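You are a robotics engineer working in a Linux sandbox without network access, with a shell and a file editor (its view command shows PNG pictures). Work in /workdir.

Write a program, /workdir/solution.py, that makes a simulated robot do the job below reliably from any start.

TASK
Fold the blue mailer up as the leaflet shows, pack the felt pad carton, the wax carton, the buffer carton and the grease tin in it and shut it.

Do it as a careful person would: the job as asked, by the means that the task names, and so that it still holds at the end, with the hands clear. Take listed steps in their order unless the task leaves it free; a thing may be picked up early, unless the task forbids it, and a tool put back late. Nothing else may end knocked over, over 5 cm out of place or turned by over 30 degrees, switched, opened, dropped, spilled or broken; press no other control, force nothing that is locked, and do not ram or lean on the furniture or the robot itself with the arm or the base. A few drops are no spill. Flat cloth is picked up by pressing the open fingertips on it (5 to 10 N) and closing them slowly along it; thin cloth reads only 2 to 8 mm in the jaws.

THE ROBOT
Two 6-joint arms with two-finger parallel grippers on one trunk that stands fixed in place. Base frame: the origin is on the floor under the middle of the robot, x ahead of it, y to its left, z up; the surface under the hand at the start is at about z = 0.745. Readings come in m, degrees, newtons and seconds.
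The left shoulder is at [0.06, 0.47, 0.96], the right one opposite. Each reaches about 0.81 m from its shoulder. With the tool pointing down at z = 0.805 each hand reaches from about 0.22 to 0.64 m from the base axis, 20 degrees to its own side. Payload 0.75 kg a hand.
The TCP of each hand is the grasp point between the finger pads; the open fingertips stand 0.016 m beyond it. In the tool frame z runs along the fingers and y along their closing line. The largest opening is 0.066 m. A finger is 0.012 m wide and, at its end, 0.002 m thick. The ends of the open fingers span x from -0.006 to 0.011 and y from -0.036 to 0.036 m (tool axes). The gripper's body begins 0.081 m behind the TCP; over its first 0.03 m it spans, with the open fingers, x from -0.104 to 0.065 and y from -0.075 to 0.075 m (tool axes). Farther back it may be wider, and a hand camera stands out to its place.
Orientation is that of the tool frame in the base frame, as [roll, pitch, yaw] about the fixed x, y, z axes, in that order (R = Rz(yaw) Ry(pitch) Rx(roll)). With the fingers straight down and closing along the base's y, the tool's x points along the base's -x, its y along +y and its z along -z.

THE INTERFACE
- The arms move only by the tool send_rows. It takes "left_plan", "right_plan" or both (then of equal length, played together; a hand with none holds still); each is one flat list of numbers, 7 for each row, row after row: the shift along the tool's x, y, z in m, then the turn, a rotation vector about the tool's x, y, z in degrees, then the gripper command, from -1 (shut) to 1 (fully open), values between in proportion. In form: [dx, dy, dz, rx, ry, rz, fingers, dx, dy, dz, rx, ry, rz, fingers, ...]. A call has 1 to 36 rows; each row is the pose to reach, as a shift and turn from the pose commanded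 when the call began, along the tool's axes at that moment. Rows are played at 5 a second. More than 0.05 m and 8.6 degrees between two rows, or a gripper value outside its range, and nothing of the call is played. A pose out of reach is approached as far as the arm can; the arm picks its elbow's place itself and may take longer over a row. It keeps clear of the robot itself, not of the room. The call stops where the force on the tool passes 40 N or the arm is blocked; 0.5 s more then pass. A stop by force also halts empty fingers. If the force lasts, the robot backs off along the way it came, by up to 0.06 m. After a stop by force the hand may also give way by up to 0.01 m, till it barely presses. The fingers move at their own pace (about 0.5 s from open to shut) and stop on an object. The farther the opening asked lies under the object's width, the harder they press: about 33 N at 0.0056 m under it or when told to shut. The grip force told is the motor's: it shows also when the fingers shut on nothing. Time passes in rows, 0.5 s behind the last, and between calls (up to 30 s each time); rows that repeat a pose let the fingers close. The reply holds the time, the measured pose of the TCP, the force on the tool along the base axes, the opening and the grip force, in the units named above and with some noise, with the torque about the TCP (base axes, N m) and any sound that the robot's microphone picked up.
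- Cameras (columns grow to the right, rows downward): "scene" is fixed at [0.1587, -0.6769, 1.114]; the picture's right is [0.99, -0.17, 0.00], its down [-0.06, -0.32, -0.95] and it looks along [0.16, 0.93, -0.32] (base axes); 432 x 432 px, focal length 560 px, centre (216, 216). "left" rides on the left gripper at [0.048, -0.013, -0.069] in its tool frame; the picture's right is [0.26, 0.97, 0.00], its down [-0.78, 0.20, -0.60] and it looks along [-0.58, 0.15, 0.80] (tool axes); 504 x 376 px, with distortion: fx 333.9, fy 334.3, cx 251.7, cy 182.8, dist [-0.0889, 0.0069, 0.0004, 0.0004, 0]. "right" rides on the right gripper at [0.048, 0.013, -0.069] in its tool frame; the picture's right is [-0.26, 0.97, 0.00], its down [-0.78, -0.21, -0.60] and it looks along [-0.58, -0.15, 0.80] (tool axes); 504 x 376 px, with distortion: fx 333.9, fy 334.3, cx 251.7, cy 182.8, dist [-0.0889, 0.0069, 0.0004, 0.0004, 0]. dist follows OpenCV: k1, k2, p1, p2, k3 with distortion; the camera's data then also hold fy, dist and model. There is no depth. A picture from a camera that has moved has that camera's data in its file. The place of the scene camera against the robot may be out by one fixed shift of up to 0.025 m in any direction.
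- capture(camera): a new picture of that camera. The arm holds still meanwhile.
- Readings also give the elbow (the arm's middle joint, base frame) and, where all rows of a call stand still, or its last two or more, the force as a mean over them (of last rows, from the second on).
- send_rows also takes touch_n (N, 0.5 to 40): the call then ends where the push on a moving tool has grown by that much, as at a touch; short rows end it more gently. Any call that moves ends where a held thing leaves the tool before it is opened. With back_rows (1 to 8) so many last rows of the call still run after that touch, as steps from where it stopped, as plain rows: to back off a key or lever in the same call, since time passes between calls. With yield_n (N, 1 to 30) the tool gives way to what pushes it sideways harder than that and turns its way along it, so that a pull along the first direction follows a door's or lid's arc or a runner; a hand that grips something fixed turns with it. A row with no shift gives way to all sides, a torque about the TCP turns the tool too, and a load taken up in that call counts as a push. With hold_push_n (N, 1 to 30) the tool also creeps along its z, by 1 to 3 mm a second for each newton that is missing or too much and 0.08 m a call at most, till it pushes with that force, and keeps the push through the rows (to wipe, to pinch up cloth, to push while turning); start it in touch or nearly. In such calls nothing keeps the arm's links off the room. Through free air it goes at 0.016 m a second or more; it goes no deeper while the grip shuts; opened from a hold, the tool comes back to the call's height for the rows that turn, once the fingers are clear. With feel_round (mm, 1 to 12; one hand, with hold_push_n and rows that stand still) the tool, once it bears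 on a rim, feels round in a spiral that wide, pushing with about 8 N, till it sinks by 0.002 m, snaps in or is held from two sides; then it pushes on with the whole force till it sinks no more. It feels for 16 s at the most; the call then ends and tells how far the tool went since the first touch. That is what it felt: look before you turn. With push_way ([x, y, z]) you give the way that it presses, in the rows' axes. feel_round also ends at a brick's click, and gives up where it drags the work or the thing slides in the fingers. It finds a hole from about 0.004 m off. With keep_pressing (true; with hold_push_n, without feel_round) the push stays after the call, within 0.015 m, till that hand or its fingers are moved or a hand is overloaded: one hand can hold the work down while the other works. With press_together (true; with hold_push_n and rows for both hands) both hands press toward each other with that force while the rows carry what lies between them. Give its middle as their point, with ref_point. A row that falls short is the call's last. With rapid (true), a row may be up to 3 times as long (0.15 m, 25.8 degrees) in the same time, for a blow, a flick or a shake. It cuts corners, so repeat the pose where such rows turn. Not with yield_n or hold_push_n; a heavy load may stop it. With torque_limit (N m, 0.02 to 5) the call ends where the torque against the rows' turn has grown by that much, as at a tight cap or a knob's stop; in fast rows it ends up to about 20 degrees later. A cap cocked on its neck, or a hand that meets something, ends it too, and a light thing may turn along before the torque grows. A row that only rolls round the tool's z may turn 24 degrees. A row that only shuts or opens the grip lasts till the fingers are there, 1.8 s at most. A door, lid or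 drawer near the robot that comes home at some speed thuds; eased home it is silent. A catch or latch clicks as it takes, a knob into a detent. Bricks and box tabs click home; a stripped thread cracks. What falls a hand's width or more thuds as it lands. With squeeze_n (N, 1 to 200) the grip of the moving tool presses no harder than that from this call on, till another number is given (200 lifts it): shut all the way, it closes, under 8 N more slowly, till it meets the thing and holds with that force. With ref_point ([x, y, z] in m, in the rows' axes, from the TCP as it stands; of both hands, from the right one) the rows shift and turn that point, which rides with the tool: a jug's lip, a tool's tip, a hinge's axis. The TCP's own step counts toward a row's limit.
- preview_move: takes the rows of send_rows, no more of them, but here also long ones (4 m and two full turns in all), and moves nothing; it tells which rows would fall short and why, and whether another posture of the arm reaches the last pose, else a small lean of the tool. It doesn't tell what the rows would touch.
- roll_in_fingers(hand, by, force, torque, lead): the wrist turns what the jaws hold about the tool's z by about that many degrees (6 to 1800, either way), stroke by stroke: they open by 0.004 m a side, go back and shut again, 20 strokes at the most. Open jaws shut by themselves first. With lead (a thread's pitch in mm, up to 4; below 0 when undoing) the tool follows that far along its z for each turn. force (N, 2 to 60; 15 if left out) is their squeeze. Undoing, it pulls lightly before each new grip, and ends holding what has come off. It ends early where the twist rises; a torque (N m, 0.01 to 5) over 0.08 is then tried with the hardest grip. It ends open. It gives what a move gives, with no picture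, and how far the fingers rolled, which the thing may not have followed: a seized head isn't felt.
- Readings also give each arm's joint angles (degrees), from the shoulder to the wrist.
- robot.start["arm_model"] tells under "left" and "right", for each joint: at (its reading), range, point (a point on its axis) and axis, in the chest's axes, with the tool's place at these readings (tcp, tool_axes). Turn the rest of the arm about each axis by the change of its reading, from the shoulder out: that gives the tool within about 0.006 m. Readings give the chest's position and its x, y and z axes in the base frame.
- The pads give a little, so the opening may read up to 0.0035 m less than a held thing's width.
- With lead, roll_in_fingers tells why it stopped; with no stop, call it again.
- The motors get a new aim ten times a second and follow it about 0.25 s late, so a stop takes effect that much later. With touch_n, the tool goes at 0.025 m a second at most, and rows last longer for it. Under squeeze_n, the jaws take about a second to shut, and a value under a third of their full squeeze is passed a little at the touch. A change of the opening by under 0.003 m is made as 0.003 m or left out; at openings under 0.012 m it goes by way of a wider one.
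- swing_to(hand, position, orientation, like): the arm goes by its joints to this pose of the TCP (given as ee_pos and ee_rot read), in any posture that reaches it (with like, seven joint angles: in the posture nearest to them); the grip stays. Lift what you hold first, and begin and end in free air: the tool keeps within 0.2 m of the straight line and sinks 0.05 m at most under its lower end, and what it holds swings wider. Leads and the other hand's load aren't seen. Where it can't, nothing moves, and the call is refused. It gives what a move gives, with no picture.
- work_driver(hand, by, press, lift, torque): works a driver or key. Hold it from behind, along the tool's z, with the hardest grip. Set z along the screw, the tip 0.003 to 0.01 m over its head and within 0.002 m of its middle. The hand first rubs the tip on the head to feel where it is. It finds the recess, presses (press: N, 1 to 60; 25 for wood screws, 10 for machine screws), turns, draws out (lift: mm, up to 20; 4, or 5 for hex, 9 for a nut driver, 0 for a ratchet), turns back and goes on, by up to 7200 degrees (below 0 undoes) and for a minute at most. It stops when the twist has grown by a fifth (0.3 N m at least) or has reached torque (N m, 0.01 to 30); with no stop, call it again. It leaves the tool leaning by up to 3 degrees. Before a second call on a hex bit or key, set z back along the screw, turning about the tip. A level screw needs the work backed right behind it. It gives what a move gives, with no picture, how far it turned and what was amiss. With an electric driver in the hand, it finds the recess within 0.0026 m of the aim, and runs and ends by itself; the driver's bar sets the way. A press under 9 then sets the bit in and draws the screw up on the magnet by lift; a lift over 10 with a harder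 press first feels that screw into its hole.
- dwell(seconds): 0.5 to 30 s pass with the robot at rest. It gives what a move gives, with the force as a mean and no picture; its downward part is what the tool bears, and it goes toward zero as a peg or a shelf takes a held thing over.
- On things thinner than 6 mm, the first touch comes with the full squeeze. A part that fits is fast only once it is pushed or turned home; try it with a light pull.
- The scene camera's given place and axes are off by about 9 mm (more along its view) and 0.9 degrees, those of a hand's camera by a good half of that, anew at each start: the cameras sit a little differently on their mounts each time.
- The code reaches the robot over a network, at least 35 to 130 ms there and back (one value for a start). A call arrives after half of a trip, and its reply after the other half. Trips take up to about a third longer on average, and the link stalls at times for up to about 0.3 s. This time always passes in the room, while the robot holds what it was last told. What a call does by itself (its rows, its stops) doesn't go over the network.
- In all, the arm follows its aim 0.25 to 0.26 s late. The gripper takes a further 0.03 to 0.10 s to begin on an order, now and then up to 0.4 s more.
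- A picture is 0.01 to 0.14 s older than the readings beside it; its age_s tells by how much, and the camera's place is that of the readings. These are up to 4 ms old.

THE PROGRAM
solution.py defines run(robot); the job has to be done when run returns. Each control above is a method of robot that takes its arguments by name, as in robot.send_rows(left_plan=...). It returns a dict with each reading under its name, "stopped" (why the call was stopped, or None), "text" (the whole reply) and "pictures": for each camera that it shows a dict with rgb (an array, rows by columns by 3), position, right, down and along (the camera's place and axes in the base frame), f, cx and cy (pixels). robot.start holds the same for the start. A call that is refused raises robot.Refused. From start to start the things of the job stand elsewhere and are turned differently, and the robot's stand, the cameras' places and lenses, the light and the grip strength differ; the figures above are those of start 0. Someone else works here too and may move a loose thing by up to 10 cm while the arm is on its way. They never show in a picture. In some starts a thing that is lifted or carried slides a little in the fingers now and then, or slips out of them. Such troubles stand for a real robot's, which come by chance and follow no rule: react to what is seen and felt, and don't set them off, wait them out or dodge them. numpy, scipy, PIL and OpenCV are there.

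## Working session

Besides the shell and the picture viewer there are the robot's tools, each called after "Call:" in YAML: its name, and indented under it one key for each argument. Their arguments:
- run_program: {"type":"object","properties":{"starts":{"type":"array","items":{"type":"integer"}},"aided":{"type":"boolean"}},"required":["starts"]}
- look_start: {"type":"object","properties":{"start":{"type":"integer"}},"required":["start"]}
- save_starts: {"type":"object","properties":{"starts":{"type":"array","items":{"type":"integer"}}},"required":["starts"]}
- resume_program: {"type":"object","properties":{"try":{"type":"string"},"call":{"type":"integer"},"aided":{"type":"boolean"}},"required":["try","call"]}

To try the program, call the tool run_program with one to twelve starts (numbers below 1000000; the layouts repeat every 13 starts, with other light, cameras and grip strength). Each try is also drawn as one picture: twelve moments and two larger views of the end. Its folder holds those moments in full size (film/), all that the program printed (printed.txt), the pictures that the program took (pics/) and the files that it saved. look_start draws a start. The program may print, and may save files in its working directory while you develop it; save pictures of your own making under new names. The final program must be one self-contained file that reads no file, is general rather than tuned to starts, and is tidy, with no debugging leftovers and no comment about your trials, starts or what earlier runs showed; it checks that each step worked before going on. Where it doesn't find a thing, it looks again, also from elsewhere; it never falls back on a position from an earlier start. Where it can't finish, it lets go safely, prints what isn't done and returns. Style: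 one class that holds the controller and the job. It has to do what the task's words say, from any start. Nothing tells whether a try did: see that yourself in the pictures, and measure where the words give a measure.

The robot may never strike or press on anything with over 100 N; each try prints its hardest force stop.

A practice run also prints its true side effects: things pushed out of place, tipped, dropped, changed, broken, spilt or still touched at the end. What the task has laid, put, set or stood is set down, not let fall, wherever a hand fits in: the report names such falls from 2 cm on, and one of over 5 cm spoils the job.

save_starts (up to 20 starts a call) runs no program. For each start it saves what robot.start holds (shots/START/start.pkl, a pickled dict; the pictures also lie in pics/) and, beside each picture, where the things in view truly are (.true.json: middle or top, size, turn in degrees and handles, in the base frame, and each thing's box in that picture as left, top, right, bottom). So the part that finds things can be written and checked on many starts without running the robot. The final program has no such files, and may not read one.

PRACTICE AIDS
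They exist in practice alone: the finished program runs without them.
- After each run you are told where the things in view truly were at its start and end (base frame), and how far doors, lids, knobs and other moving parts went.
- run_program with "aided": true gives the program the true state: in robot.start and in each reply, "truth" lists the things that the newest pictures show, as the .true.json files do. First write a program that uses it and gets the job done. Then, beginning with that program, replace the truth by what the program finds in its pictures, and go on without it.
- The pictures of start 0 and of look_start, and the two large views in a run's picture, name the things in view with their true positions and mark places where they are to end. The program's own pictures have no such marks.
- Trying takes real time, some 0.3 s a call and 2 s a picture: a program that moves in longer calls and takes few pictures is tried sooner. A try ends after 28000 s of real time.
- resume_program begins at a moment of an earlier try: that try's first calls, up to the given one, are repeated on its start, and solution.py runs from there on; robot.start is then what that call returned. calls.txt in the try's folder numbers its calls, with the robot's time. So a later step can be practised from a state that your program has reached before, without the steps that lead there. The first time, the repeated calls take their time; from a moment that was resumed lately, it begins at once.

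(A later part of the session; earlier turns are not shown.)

```bash
cd /workdir; ls; wc -l s/*.py dev/*.py | tail -60
```

```text
dev
pics
runs
s
shots
solution.py
start0
    53 s/00_head.py
    22 s/10_init.py
   144 s/20_geometry.py
   102 s/30_motion.py
   106 s/40_plan.py
   106 s/50_job.py
    68 dev/base.py
    18 dev/cam.py
   162 dev/ctl.py
    69 dev/devx.py
    45 dev/dry.py
    25 dev/dry2.py
    15 dev/e1.py
    24 dev/e10.py
    34 dev/e11.py
    17 dev/e12.py
     8 dev/e13.py
    19 dev/e14.py
    18 dev/e15.py
    36 dev/e16.py
    24 dev/e17.py
    16 dev/e18.py
    13 dev/e19.py
    16 dev/e2.py
     9 dev/e20.py
     4 dev/e21.py
     6 dev/e22.py
     5 dev/e23.py
     3 dev/e24.py
    15 dev/e25.py
    21 dev/e3.py
    10 dev/e4.py
    16 dev/e5.py
    26 dev/e6.py
    16 dev/e7.py
    44 dev/e8.py
    20 dev/e9.py
    30 dev/errfit.py
    17 dev/g1.py
    76 dev/geo.py
    36 dev/kin.py
    33 dev/lay.py
    47 dev/outline.py
    64 dev/outline2.py
    18 dev/sheet.py
    40 dev/srch.py
    33 dev/sysid.py
    25 dev/true4.py
  1774 total
```

```bash
cd /workdir; cat s/00_head.py s/10_init.py s/20_geometry.py
```

```text
"""Folds a roll-end mailer, packs four goods in it and shuts it.

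Lengths are in mm, angles in degrees, forces in N. The mailer's frame has u toward the lid, v to the left
and z up from the table. A panel's angle is 0 when it lies flat in its parent's plane and 90 when folded.
"""
import cv2
import numpy as np
from scipy.optimize import least_squares
from scipy.sparse.csgraph import dijkstra
from scipy.spatial import cKDTree
from scipy.spatial.transform import Rotation

HANDS = ("left", "right")
SIDE = {"left": 1, "right": -1}
TABLE = 745.0
CARD = 3.0
OPEN = 66.0

# The arms: shoulder places, joint ranges, and how the joints give under weight, friction and load.
SHOULDER = {"left": np.array([60.0, 470, 960]), "right": np.array([60.0, -470, 960])}
JOINT_RANGE = np.array([[-175, -104, 2, -175, 0, -175], [175, 70, 178, 175, 126, 175]])
STIFFNESS = np.radians([92, 265, 227, 37, 37, 15]) * 1000
FRICTION = np.array([0.22, 0.53, 0.43, 0.2, 0.15, 0.2])
SAG = np.array([0, 0.145, 0.13, 0.75, 0.6, 0]) / 1000
PLATFORM = (172, 840)

# The gripper behind its fingers, as boxes in the tool frame: lowest and highest corner.
HAND_BOXES = np.array([[[-33, -75, -111], [33, 75, -81]], [[-112, -22, -140], [-33, 22, -96]],
                       [[30, -30, -105], [65, 30, -64]], [[-35, -35, -235], [35, 35, -111]]], "f")

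# The blank. Each panel: parent, a point of its hinge, its direction away from the hinge, its outline.
EAR = [(63, 100), (124.5, 100), (122.4, 132.2), (108.7, 157.3), (67, 157.3), (63, 155.3)]
PANELS = {
    "base": (None, (0, 0), (0, 0), [(-61.5, -103.4), (61.5, -103.4), (61.5, 103.4), (-61.5, 103.4)]),
    "front wall": ("base", (-61.5, 0), (-1, 0), [(-61.5, 100), (-126.4, 100), (-126.4, 10), (-119.4, 7),
                   (-116.5, 0), (-119.4, -7), (-126.4, -10), (-126.4, -100), (-61.5, -100)]),
    "back wall": ("base", (61.5, 0), (1, 0), [(61.5, -100), (126.3, -100), (126.3, 100), (61.5, 100)]),
    "lid": ("back wall", (126.3, 0), (1, 0), [(126.3, -92), (246.3, -92), (246.3, 92), (126.3, 92)]),
    "flap": ("lid", (246.3, 0), (1, 0), [(246.3, 87), (285.3, 87), (295.2, 83.7), (302.4, 75.4), (304.5, 65),
             (304.5, -65), (302.4, -75.4), (295.2, -83.7), (285.3, -87), (246.3, -87)])}
for side, sign in SIDE.items():
    for name, parent, hinge, outline in (
            ("front ear", "front wall", 100, [(-u, v) for u, v in EAR]),
            ("back ear", "back wall", 100, EAR),
            ("wing", "lid", 92, [(129.2, 92), (239.5, 92), (219.9, 147.7), (180.1, 147.8), (157.6, 133.3),
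                                 (142, 119.1), (133.3, 105.7)]),
            ("outer wall", "base", 103.4, [(-63, 103.4), (63, 103.4), (63, 168.3), (-63, 168.3)]),
            ("wall top", f"{side} outer wall", 168.3, [(-59, 168.3), (59, 168.3), (59, 175), (-59, 175)]),
            ("inner wall", f"{side} wall top", 175, [(-59, 175), (59, 175), (55.9, 239.2), (-55.9, 239.2)])):
        PANELS[f"{side} {name}"] = (parent, (0, sign * hinge), (0, sign), [(u, sign * v) for u, v in outline])


class MailerPacker:
    def __init__(self, robot):
        self.robot = robot
        self.last = robot.start
        self.random = np.random.default_rng(0)
        self.offset = {hand: np.zeros(6) for hand in HANDS}
        self.shift = {hand: np.zeros(3) for hand in HANDS}
        self.bias = {hand: np.zeros(6) for hand in HANDS}
        self.slack = {hand: np.zeros(6) for hand in HANDS}
        self.force = {hand: np.zeros(3) for hand in HANDS}
        self.opening = {hand: OPEN for hand in HANDS}
        self.sent = {hand: self.read_pose(hand) for hand in HANDS}
        self.joints = {hand: self.read_joints(hand) for hand in HANDS}
        self.place = np.zeros(3)
        self.angles = dict.fromkeys(PANELS, 0.0)
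        self.obstacles = {}
        self.panel_points = {name: self.fill(panel[3]) for name, panel in PANELS.items()}
        self.hand_points = self.hand_surface()
        leans = [(x, y) for x in range(-60, 61, 10) for y in range(-60, 61, 10) if np.hypot(x, y) <= 61]
        self.turns = np.array([self.lean(np.degrees(np.arctan2(y, x)), np.hypot(x, y), 0)
                               @ self.about(2, np.degrees(np.arctan2(y, x)) + spin)
                               for x, y in leans for spin in range(0, 360, 15)])

    # ---- geometry ----

    @staticmethod
    def about(axis, angle):
        """Rotation matrices about the x, y or z axis (0, 1, 2)."""
        angle = np.radians(angle)
        i, j = (axis + 1) % 3, (axis + 2) % 3
        turn = np.zeros(np.shape(angle) + (3, 3))
        turn[..., axis, axis] = 1
        turn[..., i, i] = turn[..., j, j] = np.cos(angle)
        turn[..., j, i], turn[..., i, j] = np.sin(angle), -np.sin(angle)
        return turn

    def lean(self, toward, tilt, roll):
        """A tool whose fingers lean from straight down toward a heading; at roll 0 its camera leads."""
        return self.about(2, toward) @ self.about(1, -np.asarray(tilt)) @ self.about(2, roll) * [1, -1, -1]

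    def links(self, hand, joints):
        """The TCP, the tool's axes, and the origin and frame of each joint."""
        q = np.moveaxis(joints, -1, 0)
        sign = -SIDE[hand]
        frames = [self.about(2, sign * q[0])]
        for axis, angle in ((1, q[1]), (1, q[2] - 90), (0, sign * q[3]), (1, q[4]), (0, sign * q[5])):
            frames.append(frames[-1] @ self.about(axis, angle))
        elbow = SHOULDER[hand] + frames[1] @ [59.55, 0, 300]
        wrist = elbow + frames[2] @ [300, 0, 0]
        origins = [SHOULDER[hand], SHOULDER[hand], elbow, wrist, wrist, wrist]
        return wrist + frames[5] @ [200, 0, 0], frames[5] @ self.about(1, 90), origins, frames

    def pose_of(self, hand, joints):
        """Where the tool truly is when the joints read so."""
        position, axes = self.links(hand, joints + self.offset[hand])[:2]
        return position + self.shift[hand], axes

    def joints_for(self, hand, position, axes):
        """The joint readings at which the tool truly has this pose; NaN where it is out of reach."""
        wrist = position - self.shift[hand] - 200 * axes[..., 2] - SHOULDER[hand]
        x, y, z = np.moveaxis(wrist, -1, 0)
        span, upper = np.linalg.norm(wrist, axis=-1), np.hypot(59.55, 300)
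        span = np.where(span < upper + 299, span, np.nan)
        waist, rise = np.degrees(np.arctan2(y, x)), np.degrees(np.arctan2(z, np.hypot(x, y)))
        lift = np.degrees(np.arccos(np.clip((upper ** 2 + span ** 2 - 300 ** 2) / (2 * upper * span), -1, 1)))
        drop = np.degrees(np.arccos(np.clip((300 ** 2 + span ** 2 - upper ** 2) / (600 * span), -1, 1)))
        shoulder = np.degrees(np.arctan2(300, 59.55)) - rise - lift
        rest = self.about(1, rise - drop) @ self.about(2, -waist) @ axes @ self.about(1, -90)
        forearm, pitch, roll = np.degrees([np.arctan2(rest[..., 1, 0], -rest[..., 2, 0]),
                                           np.arccos(np.clip(rest[..., 0, 0], -1, 1)),
                                           np.arctan2(rest[..., 0, 1], rest[..., 0, 2])])
        sign = -SIDE[hand]
        return np.stack([sign * waist, shoulder, drop - rise - shoulder + 90, sign * forearm, pitch, sign * roll],
                        -1) - self.offset[hand]

    def to_base(self, points, place=None):
        """Points of the mailer's frame in the robot's base frame."""
        x, y, heading = self.place if place is None else place
        return np.asarray(points, float) @ self.about(2, heading).T + [x, y, TABLE]

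    def to_mailer(self, points):
        return (np.asarray(points, float) - [*self.place[:2], TABLE]) @ self.about(2, self.place[2])

    def fold(self, angles):
        """For each panel, the turn and shift that take it from the flat blank to its folded place."""
        frames = {"base": (np.eye(3), np.zeros(3))}
        for name, (parent, hinge, (du, dv), _) in list(PANELS.items())[1:]:
            own = self.about(0, dv * angles[name]) if dv else self.about(1, -du * angles[name])
            hinge = np.array([*hinge, CARD / 2])
            turn, shift = frames[parent]
            frames[name] = (turn @ own, turn @ (hinge - own @ hinge) + shift)
        return frames

    def underside(self, name, u, v, angles):
        """The folded place of a point on a panel's underside, and the way in which a push there folds it."""
        turn, shift = self.fold({**self.angles, **angles})[name]
        return turn @ [u, v, 0] + shift, turn[:, 2]

    @staticmethod
    def fill(outline):
        """Points along a panel's outline and over its middle plane."""
        outline = np.array(outline, "f")
        (u0, v0), (u1, v1) = outline.min(0), outline.max(0)
        points = [(u, v) for u in np.arange(u0 + 6, u1, 12) for v in np.arange(v0 + 6, v1, 12)
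                  if cv2.pointPolygonTest(outline, (float(u), float(v)), False) > 0]
        for a, b in zip(outline, np.roll(outline, 1, 0)):
            points += list(np.linspace(a, b, int(np.linalg.norm(a - b) / 6) + 1, endpoint=False))
        return np.c_[points, np.full(len(points), CARD / 2)]

    @staticmethod
    def hand_distance(x, y, z, opening):
        """How far points of the tool frame lie from the fingers and from the rest of the gripper."""
        back = 16 - z
        taper = np.clip(back, 0, 60)
        across = np.abs(y) - np.float32(opening / 2)
        fingers = np.maximum(np.maximum(-back, back - 97), np.maximum(
            0.93 * (np.abs(x - 2) - 6 - 0.367 * taper),
            np.maximum(0.91 * (across - 2 - 0.45 * taper), 0.1 * taper - across)))
        body = np.inf
        for low, high in HAND_BOXES:
            (cx, cy, cz), (hx, hy, hz) = (low + high) / 2, (high - low) / 2
            body = np.minimum(body, np.maximum(np.maximum(np.abs(x - cx) - hx, np.abs(y - cy) - hy),
                                               np.abs(z - cz) - hz))
        return fingers, body

    def hand_surface(self):
        """Points on the gripper's body, and on one finger of the shut gripper, in the tool frame."""
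        body = np.vstack([np.stack(np.meshgrid(*[np.linspace(a, b, int((b - a) / 22) + 2) for a, b in box.T]),
                                   -1).reshape(-1, 3) for box in HAND_BOXES])
        finger = [(2 + x * (6 + 0.367 * min(back, 60)), y * (2 + 0.45 * min(back, 60)), 16 - back)
                  for back in range(0, 97, 12) for x in (-1, 0, 1) for y in (0, 1)]
        return body, np.array(finger)

    def hand_cloud(self, position, axes, opening):
        body, finger = self.hand_points
        finger = finger + [0, opening / 2, 0]
        return np.vstack([body, finger, finger * [1, -1, 1]]) @ axes.T + position

    def surroundings(self, hand, angles=None, touch=()):
        """Points, in the base frame, on all that a hand has to keep clear of, and on what it may touch."""
        other = HANDS[hand == "left"]
        clouds = {**self.obstacles, other: self.hand_cloud(*self.pose_of(other, self.joints[other]), self.opening[other])}
        for name, (turn, shift) in self.fold({**self.angles, **(angles or {})}).items():
            points = self.panel_points[name] @ turn.T + shift
            clouds[name] = self.to_base(points[points[:, 2] > 2 * CARD])
        return (np.vstack([points for name, points in clouds.items() if name not in touch]),
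                np.vstack([np.zeros((0, 3))] + [clouds[name] for name in touch if name in clouds]))

    def room(self, hand, joints, opening, clouds):
        """For arm postures: the gap round the fingers, round the rest, and from fingers to what they may touch."""
        position, axes, origins, _ = self.links(hand, joints + self.offset[hand])
        position = position + self.shift[hand]
        corners = axes @ self.hand_points[0].T + position[:, :, None]
        body = np.minimum(corners[:, 2] - TABLE - CARD,
                          np.maximum(corners[:, 0] - PLATFORM[0], corners[:, 2] - PLATFORM[1])).min(1)
        forearm = origins[3] + np.array([0, 0.2, 0.4, 0.6])[:, None, None] * (origins[2] - origins[3])
        body = np.minimum(body, cKDTree(np.vstack(clouds)).query(forearm)[0].min(0) - 45)
        gaps = []
        for points in clouds:
            points = points[cKDTree(position - 100 * axes[..., 2]).query(points, distance_upper_bound=170)[0] < 170]
            local = [points.astype("f") @ axes[..., k].T.astype("f") - (position * axes[..., k]).sum(1).astype("f")
                     for k in range(3)]
            near, rest = (gap.min(0, initial=99) - CARD / 2 for gap in self.hand_distance(*local, opening))
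            gaps.append(near)
            body = np.minimum(body, rest)
        return gaps[0], body, gaps[1]
```

```bash
cd /workdir; cat s/30_motion.py s/40_plan.py
```

```text
    # ---- moving the arms ----

    def read_pose(self, hand):
        return (np.array(self.last[f"{hand}_ee_pos"]) * 1000,
                Rotation.from_euler("xyz", self.last[f"{hand}_ee_rot"], degrees=True).as_matrix())

    def read_joints(self, hand):
        """The joint readings, taken from the tool's pose, which is told more finely."""
        position, axes = self.read_pose(hand)
        return self.joints_for(hand, position + self.shift[hand], axes) + self.offset[hand]

    def fingertip(self, hand, finger=0):
        """Where the end of a finger (-1, 1), or the middle between both, now is in the mailer's frame."""
        position, axes = self.pose_of(hand, self.read_joints(hand))
        return self.to_mailer(position + axes @ [2, finger * self.last[f"{hand}_width"] * 500, 16])

    def aim(self, hand, joints, force):
        """The pose to command so that the soft joints come to these readings while the tool pushes so."""
        position, axes, origins, frames = self.links(hand, joints)
        sign = -SIDE[hand]
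        pivots = [frame[:, k] * s for frame, k, s in zip(frames, (2, 1, 1, 0, 1, 0), (sign, 1, 1, sign, 1, sign))]
        masses = ((0.79, origins[1] + frames[1] @ [20, 0, 230]), (0.32, origins[2] + frames[2] @ [105, 0, 0]),
                  (0.41, origins[2] + frames[2] @ [250, 0, 0]), (0.115, origins[3] + frames[4] @ [46, 0, 10]),
                  (0.6, position + axes @ [-25, 0, -95]))
        weight = [sum(np.cross(centre - origins[j], [0, 0, -9.81 * mass]) @ pivots[j]
                      for mass, centre in masses[max(j - 1, 0):]) for j in range(6)]
        load = (np.cross(pivots, position - np.array(origins)) @ force) / STIFFNESS
        return self.links(hand, joints - SAG * weight + FRICTION * self.slack[hand] + load + self.bias[hand])[:2]

    def play(self, hand, rows, rest=1):
        """Sends rows of joint readings, opening and force to one arm; a stop on the way raises RuntimeError."""
        rows = rows + rows[-1:] * rest
        while rows:
            origin, frame = previous = self.sent[hand]
            plan, turned = [], np.zeros(3)
            while rows and len(plan) < 36 and np.linalg.norm(turned) < 85:
                joints, opening, force = rows[0]
                self.slack[hand] = np.clip(self.slack[hand] + (joints - self.joints[hand]) / 0.15, -1, 1)
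                self.joints[hand], self.opening[hand], self.force[hand] = rows[0]
                position, axes = self.aim(hand, joints, force)
                turn = Rotation.from_matrix(previous[1].T @ axes).as_rotvec(degrees=True)
                share = 1 / max(1, np.linalg.norm(position - previous[0]) / 48, np.linalg.norm(turn) / 7.6)
                previous = (previous[0] + share * (position - previous[0]),
                            previous[1] @ Rotation.from_rotvec(share * turn, degrees=True).as_matrix())
                turned = Rotation.from_matrix(frame.T @ previous[1]).as_rotvec(degrees=True)
                plan.append([*(frame.T @ (previous[0] - origin) / 1000), *turned, opening / 33 - 1])
                rows = rows[int(share == 1):]
            self.last = self.robot.send_rows(**{f"{hand}_plan": np.ravel(plan).tolist()})
            self.sent[hand] = previous
            stopped = self.last["stopped"] or ("out of reach" if "out of reach" in self.last["text"] else None)
            if stopped:
                for each in HANDS:
                    self.anchor(each)
                raise RuntimeError(f"the {hand} arm was stopped: {stopped}")

    def anchor(self, hand):
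        """Commands a hand to stay where it is, without a push: after a stop its command is not known."""
        self.joints[hand], self.force[hand], self.slack[hand] = self.read_joints(hand), np.zeros(3), np.zeros(6)
        position, axes = self.sent[hand] = self.aim(hand, self.joints[hand], self.force[hand])
        self.last = self.robot.swing_to(
            hand=hand, position=(position / 1000).tolist(), like=np.insert(self.joints[hand], 2, 0).tolist(),
            orientation=Rotation.from_matrix(axes).as_euler("xyz", degrees=True).tolist())

    def grip(self, hand, opening, rest=2):
        """Moves the fingers only."""
        self.play(hand, [(self.joints[hand], opening, self.force[hand])], rest)

    def follow(self, hand, targets, pace=12, rest=1):
        """Moves the TCP along straight lines through (position, axes, opening, force), at pace mm a row."""
        rows = []
        start = (*self.pose_of(hand, self.joints[hand]), self.opening[hand], self.force[hand])
        for target in targets:
            turn = Rotation.from_matrix(start[1].T @ target[1]).as_rotvec()
            count = int(max(np.linalg.norm(target[0] - start[0]) / pace, np.degrees(np.linalg.norm(turn)) / 6)) + 1
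            for share in np.arange(1, count + 1) / count:
                position, _, opening, force = (a + share * (b - a) for a, b in zip(start, target))
                axes = start[1] @ Rotation.from_rotvec(share * turn).as_matrix()
                rows.append((self.joints_for(hand, position, axes), opening, force))
            start = target
        joints = np.array([self.joints[hand]] + [row[0] for row in rows])
        if not np.abs(np.diff(joints, axis=0)).max() < 60:
            raise RuntimeError(f"the {hand} arm cannot follow its way")
        self.play(hand, rows, rest)

    def nudge(self, hand, by=(0, 0, 0), opening=None, force=None, **how):
        """Shifts the hand along the mailer's axes, and changes its opening or its push."""
        position, axes = self.pose_of(hand, self.joints[hand])
        turn = self.about(2, self.place[2])
        self.follow(hand, [(position + turn @ by, axes, self.opening[hand] if opening is None else opening,
                            self.force[hand] if force is None else turn @ force)], **how)

    def settle(self, hand):
        """Trims the aim of a hand in free air till it stands where it should."""
        for _ in range(4):
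            wanted, found = self.joints[hand], self.read_joints(hand)
            if np.linalg.norm(self.pose_of(hand, wanted)[0] - self.pose_of(hand, found)[0]) < 0.8:
                break
            error = np.where(np.abs(wanted - found) > 0.06, wanted - found, 0)
            self.bias[hand] += 0.7 * error * (np.abs(self.slack[hand]) > 0.5)
            self.slack[hand] = np.where(error != 0, np.sign(error), self.slack[hand])
            self.play(hand, [(wanted, self.opening[hand], self.force[hand])])

    # ---- planning ----

    def stage(self, point, turns, opening=0.0, finger=0, push=None, force=(0, 0, 0), touch=(), angles=None, back=0,
              facing=0.35):
        """One stop on a hand's way: the tool poses to choose from that put a fingertip at a point.

        All is in the mailer's frame. finger is 0 for the middle, or a direction for the finger lying that way.
        With push, the tip's face that looks that way comes to the point. back draws the hand back along its fingers.
        """
        turns = np.reshape(turns, (-1, 3, 3))
        tips, cost = turns @ [2, 0, 16 + back], 0
        if np.any(finger):
            tips = tips + turns[..., 1] * np.sign(turns[..., 1] @ finger)[:, None] * (opening / 2 + 1)
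        if push is not None:
            depth = np.abs(push @ turns[..., :2]) @ [6, 1 if np.any(finger) else opening / 2 + 2]
            tips = tips + depth[:, None] * push
            cost = (np.maximum(facing - turns[..., 2] @ push, 0) / 0.07) ** 2
        heading = self.about(2, self.place[2])
        return dict(position=self.to_base(point - tips), axes=heading @ turns, opening=opening,
                    force=heading @ force, touch=touch, angles=angles, cost=cost)

    def choose(self, hand, stages, onward=False):
        """The cheapest run of tool poses through the stages: clear of things, off the joints' ends, smooth."""
        before, total, trail = self.joints[hand][None], np.zeros(1), []
        for stage in stages:
            joints = self.joints_for(hand, stage["position"], stage["axes"])
            margin = np.minimum(joints - JOINT_RANGE[0] - [0, 0, 0, 0, 6, 0], JOINT_RANGE[1] - joints).min(1)
            kept = np.flatnonzero(margin > 3)
            if not len(kept):
                raise RuntimeError(f"the {hand} arm cannot reach there")
            joints = joints[kept]
            fingers, body, touched = self.room(hand, joints, stage["opening"],
                                               self.surroundings(hand, stage["angles"], stage["touch"]))
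            cost = sum((np.maximum(wanted - gap, 0) / scale) ** 2 for gap, wanted, scale in (
                (fingers, 8, 3), (body, 20, 5), (touched, 0, 2), (margin[kept], 15, 5)))
            cost = cost + np.broadcast_to(stage["cost"], len(margin))[kept]
            steps = joints[:, None] - before[None]
            steps = (steps ** 2).sum(-1)
            steps = total + (steps / 200 + (steps / 1200) ** 3 if trail or onward else np.sqrt(steps) / 100)
            total, before = cost + steps.min(1), joints
            trail.append((kept, steps.argmin(1), np.minimum(fingers + 5, body)))
        index, way, gaps = total.argmin(), [], []
        for stage, (kept, parents, gap) in zip(stages[::-1], trail[::-1]):
            way.insert(0, (stage["position"][kept[index]], stage["axes"][kept[index]], stage["opening"], stage["force"]))
            gaps.insert(0, gap[index])
            index = parents[index]
        self.note(hand, way, gaps, total.min())
        return way

    def travel(self, hand, target):
        """Takes the hand through free air to a pose, round whatever stands in the way."""
        position, axes, opening = target[:3]
        ends = np.array([self.joints[hand], self.joints_for(hand, position, axes)])
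        clouds = self.surroundings(hand)

        def gap(joints):
            fingers, body, _ = self.room(hand, joints, max(opening, self.opening[hand]), clouds)
            tips, tools = self.pose_of(hand, joints)
            height = tips[:, 2] + 16 * tools[:, 2, 2] - opening / 2 * np.abs(tools[:, 2, 1]) - TABLE
            return np.minimum(np.minimum(fingers, body), height)

        def line(a, b):
            return np.linspace(a, b, int(np.abs((b - a) * [2, 2, 1.5, 1, 1, 0.7]).max() / 4) + 2)

        shares = self.random.uniform(-0.1, 1.1, (300, 1))
        nodes = ends[0] + shares * (ends[1] - ends[0]) + self.random.normal(size=(300, 6)) * [15, 15, 15, 20, 20, 30]
        tips, tools = self.pose_of(hand, ends)
        backed = [self.joints_for(hand, tips - out * tools[..., 2] + [0, 0, up], tools)
                  for out, up in ((40, 0), (0, 40), (60, 60), (120, 0), (0, 140))]
        nodes = np.vstack([*backed, nodes - [0, 15, 0, 0, 0, 0]])
        nodes = nodes[((nodes > JOINT_RANGE[0] + [5, 5, 5, 5, 15, 5]) & (nodes < JOINT_RANGE[1] - 5)).all(1)]
        nodes = np.vstack([ends, nodes[gap(nodes) > 25]])
        lengths = np.linalg.norm((nodes[:, None] - nodes[None]) * [2, 2, 1.5, 1, 1, 0.7], axis=-1) + 5
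        allowed, checked = np.minimum(np.r_[gap(ends) - 2, np.full(len(nodes) - 2, 20)], 20), set()
        while True:
            parents = dijkstra(lengths, False, 1, return_predecessors=True)[1]
            route = [0]
            while route[-1] != 1:
                route.append(parents[route[-1]])
            legs = [leg for leg in zip(route, route[1:]) if leg not in checked]
            if not legs or len(checked) > 400:
                break
            for a, b in legs:
                joints = line(nodes[a], nodes[b])
                steps = np.arange(len(joints))
                short = np.minimum(np.minimum(allowed[a] + steps, allowed[b] + steps[::-1]), 20) - gap(joints)
                lengths[a, b] = lengths[b, a] = lengths[a, b] + 100 * max(short.max(), 0)
                checked.add((a, b))
        joints = np.vstack([line(nodes[a], nodes[b])[1:] for a, b in zip(route, route[1:])])
        self.play(hand, [(row, opening, np.zeros(3)) for row in joints[::-1][::2][::-1]])

    def leaning(self, toward, spread=90, tilts=(0, 61)):
        """The tool turns whose fingers lean within a range of tilts and near a heading."""
        fingers = self.turns[:, :, 2]
        tilt = np.degrees(np.arccos(np.clip(-fingers[:, 2], -1, 1)))
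        aside = (np.degrees(np.arctan2(fingers[:, 1], fingers[:, 0])) - toward + 180) % 360 - 180
        return self.turns[(tilt >= tilts[0] - 0.1) & (tilt <= tilts[1] + 0.1) & ((np.abs(aside) <= spread) | (tilt < 1))]

    def forking(self, toward, tilts, sways=(0,), twists=(0,)):
        """The tool turns whose closing line runs toward a heading, tilted along it and swayed about it."""
        return np.array([self.about(2, toward + twist) @ self.about(1, -tilt) @ self.about(0, sway) @ self.lean(0, 0, roll)
                         for twist in twists for tilt in tilts for sway in sways for roll in (90, -90)])

    def note(self, *what):
        pass
```

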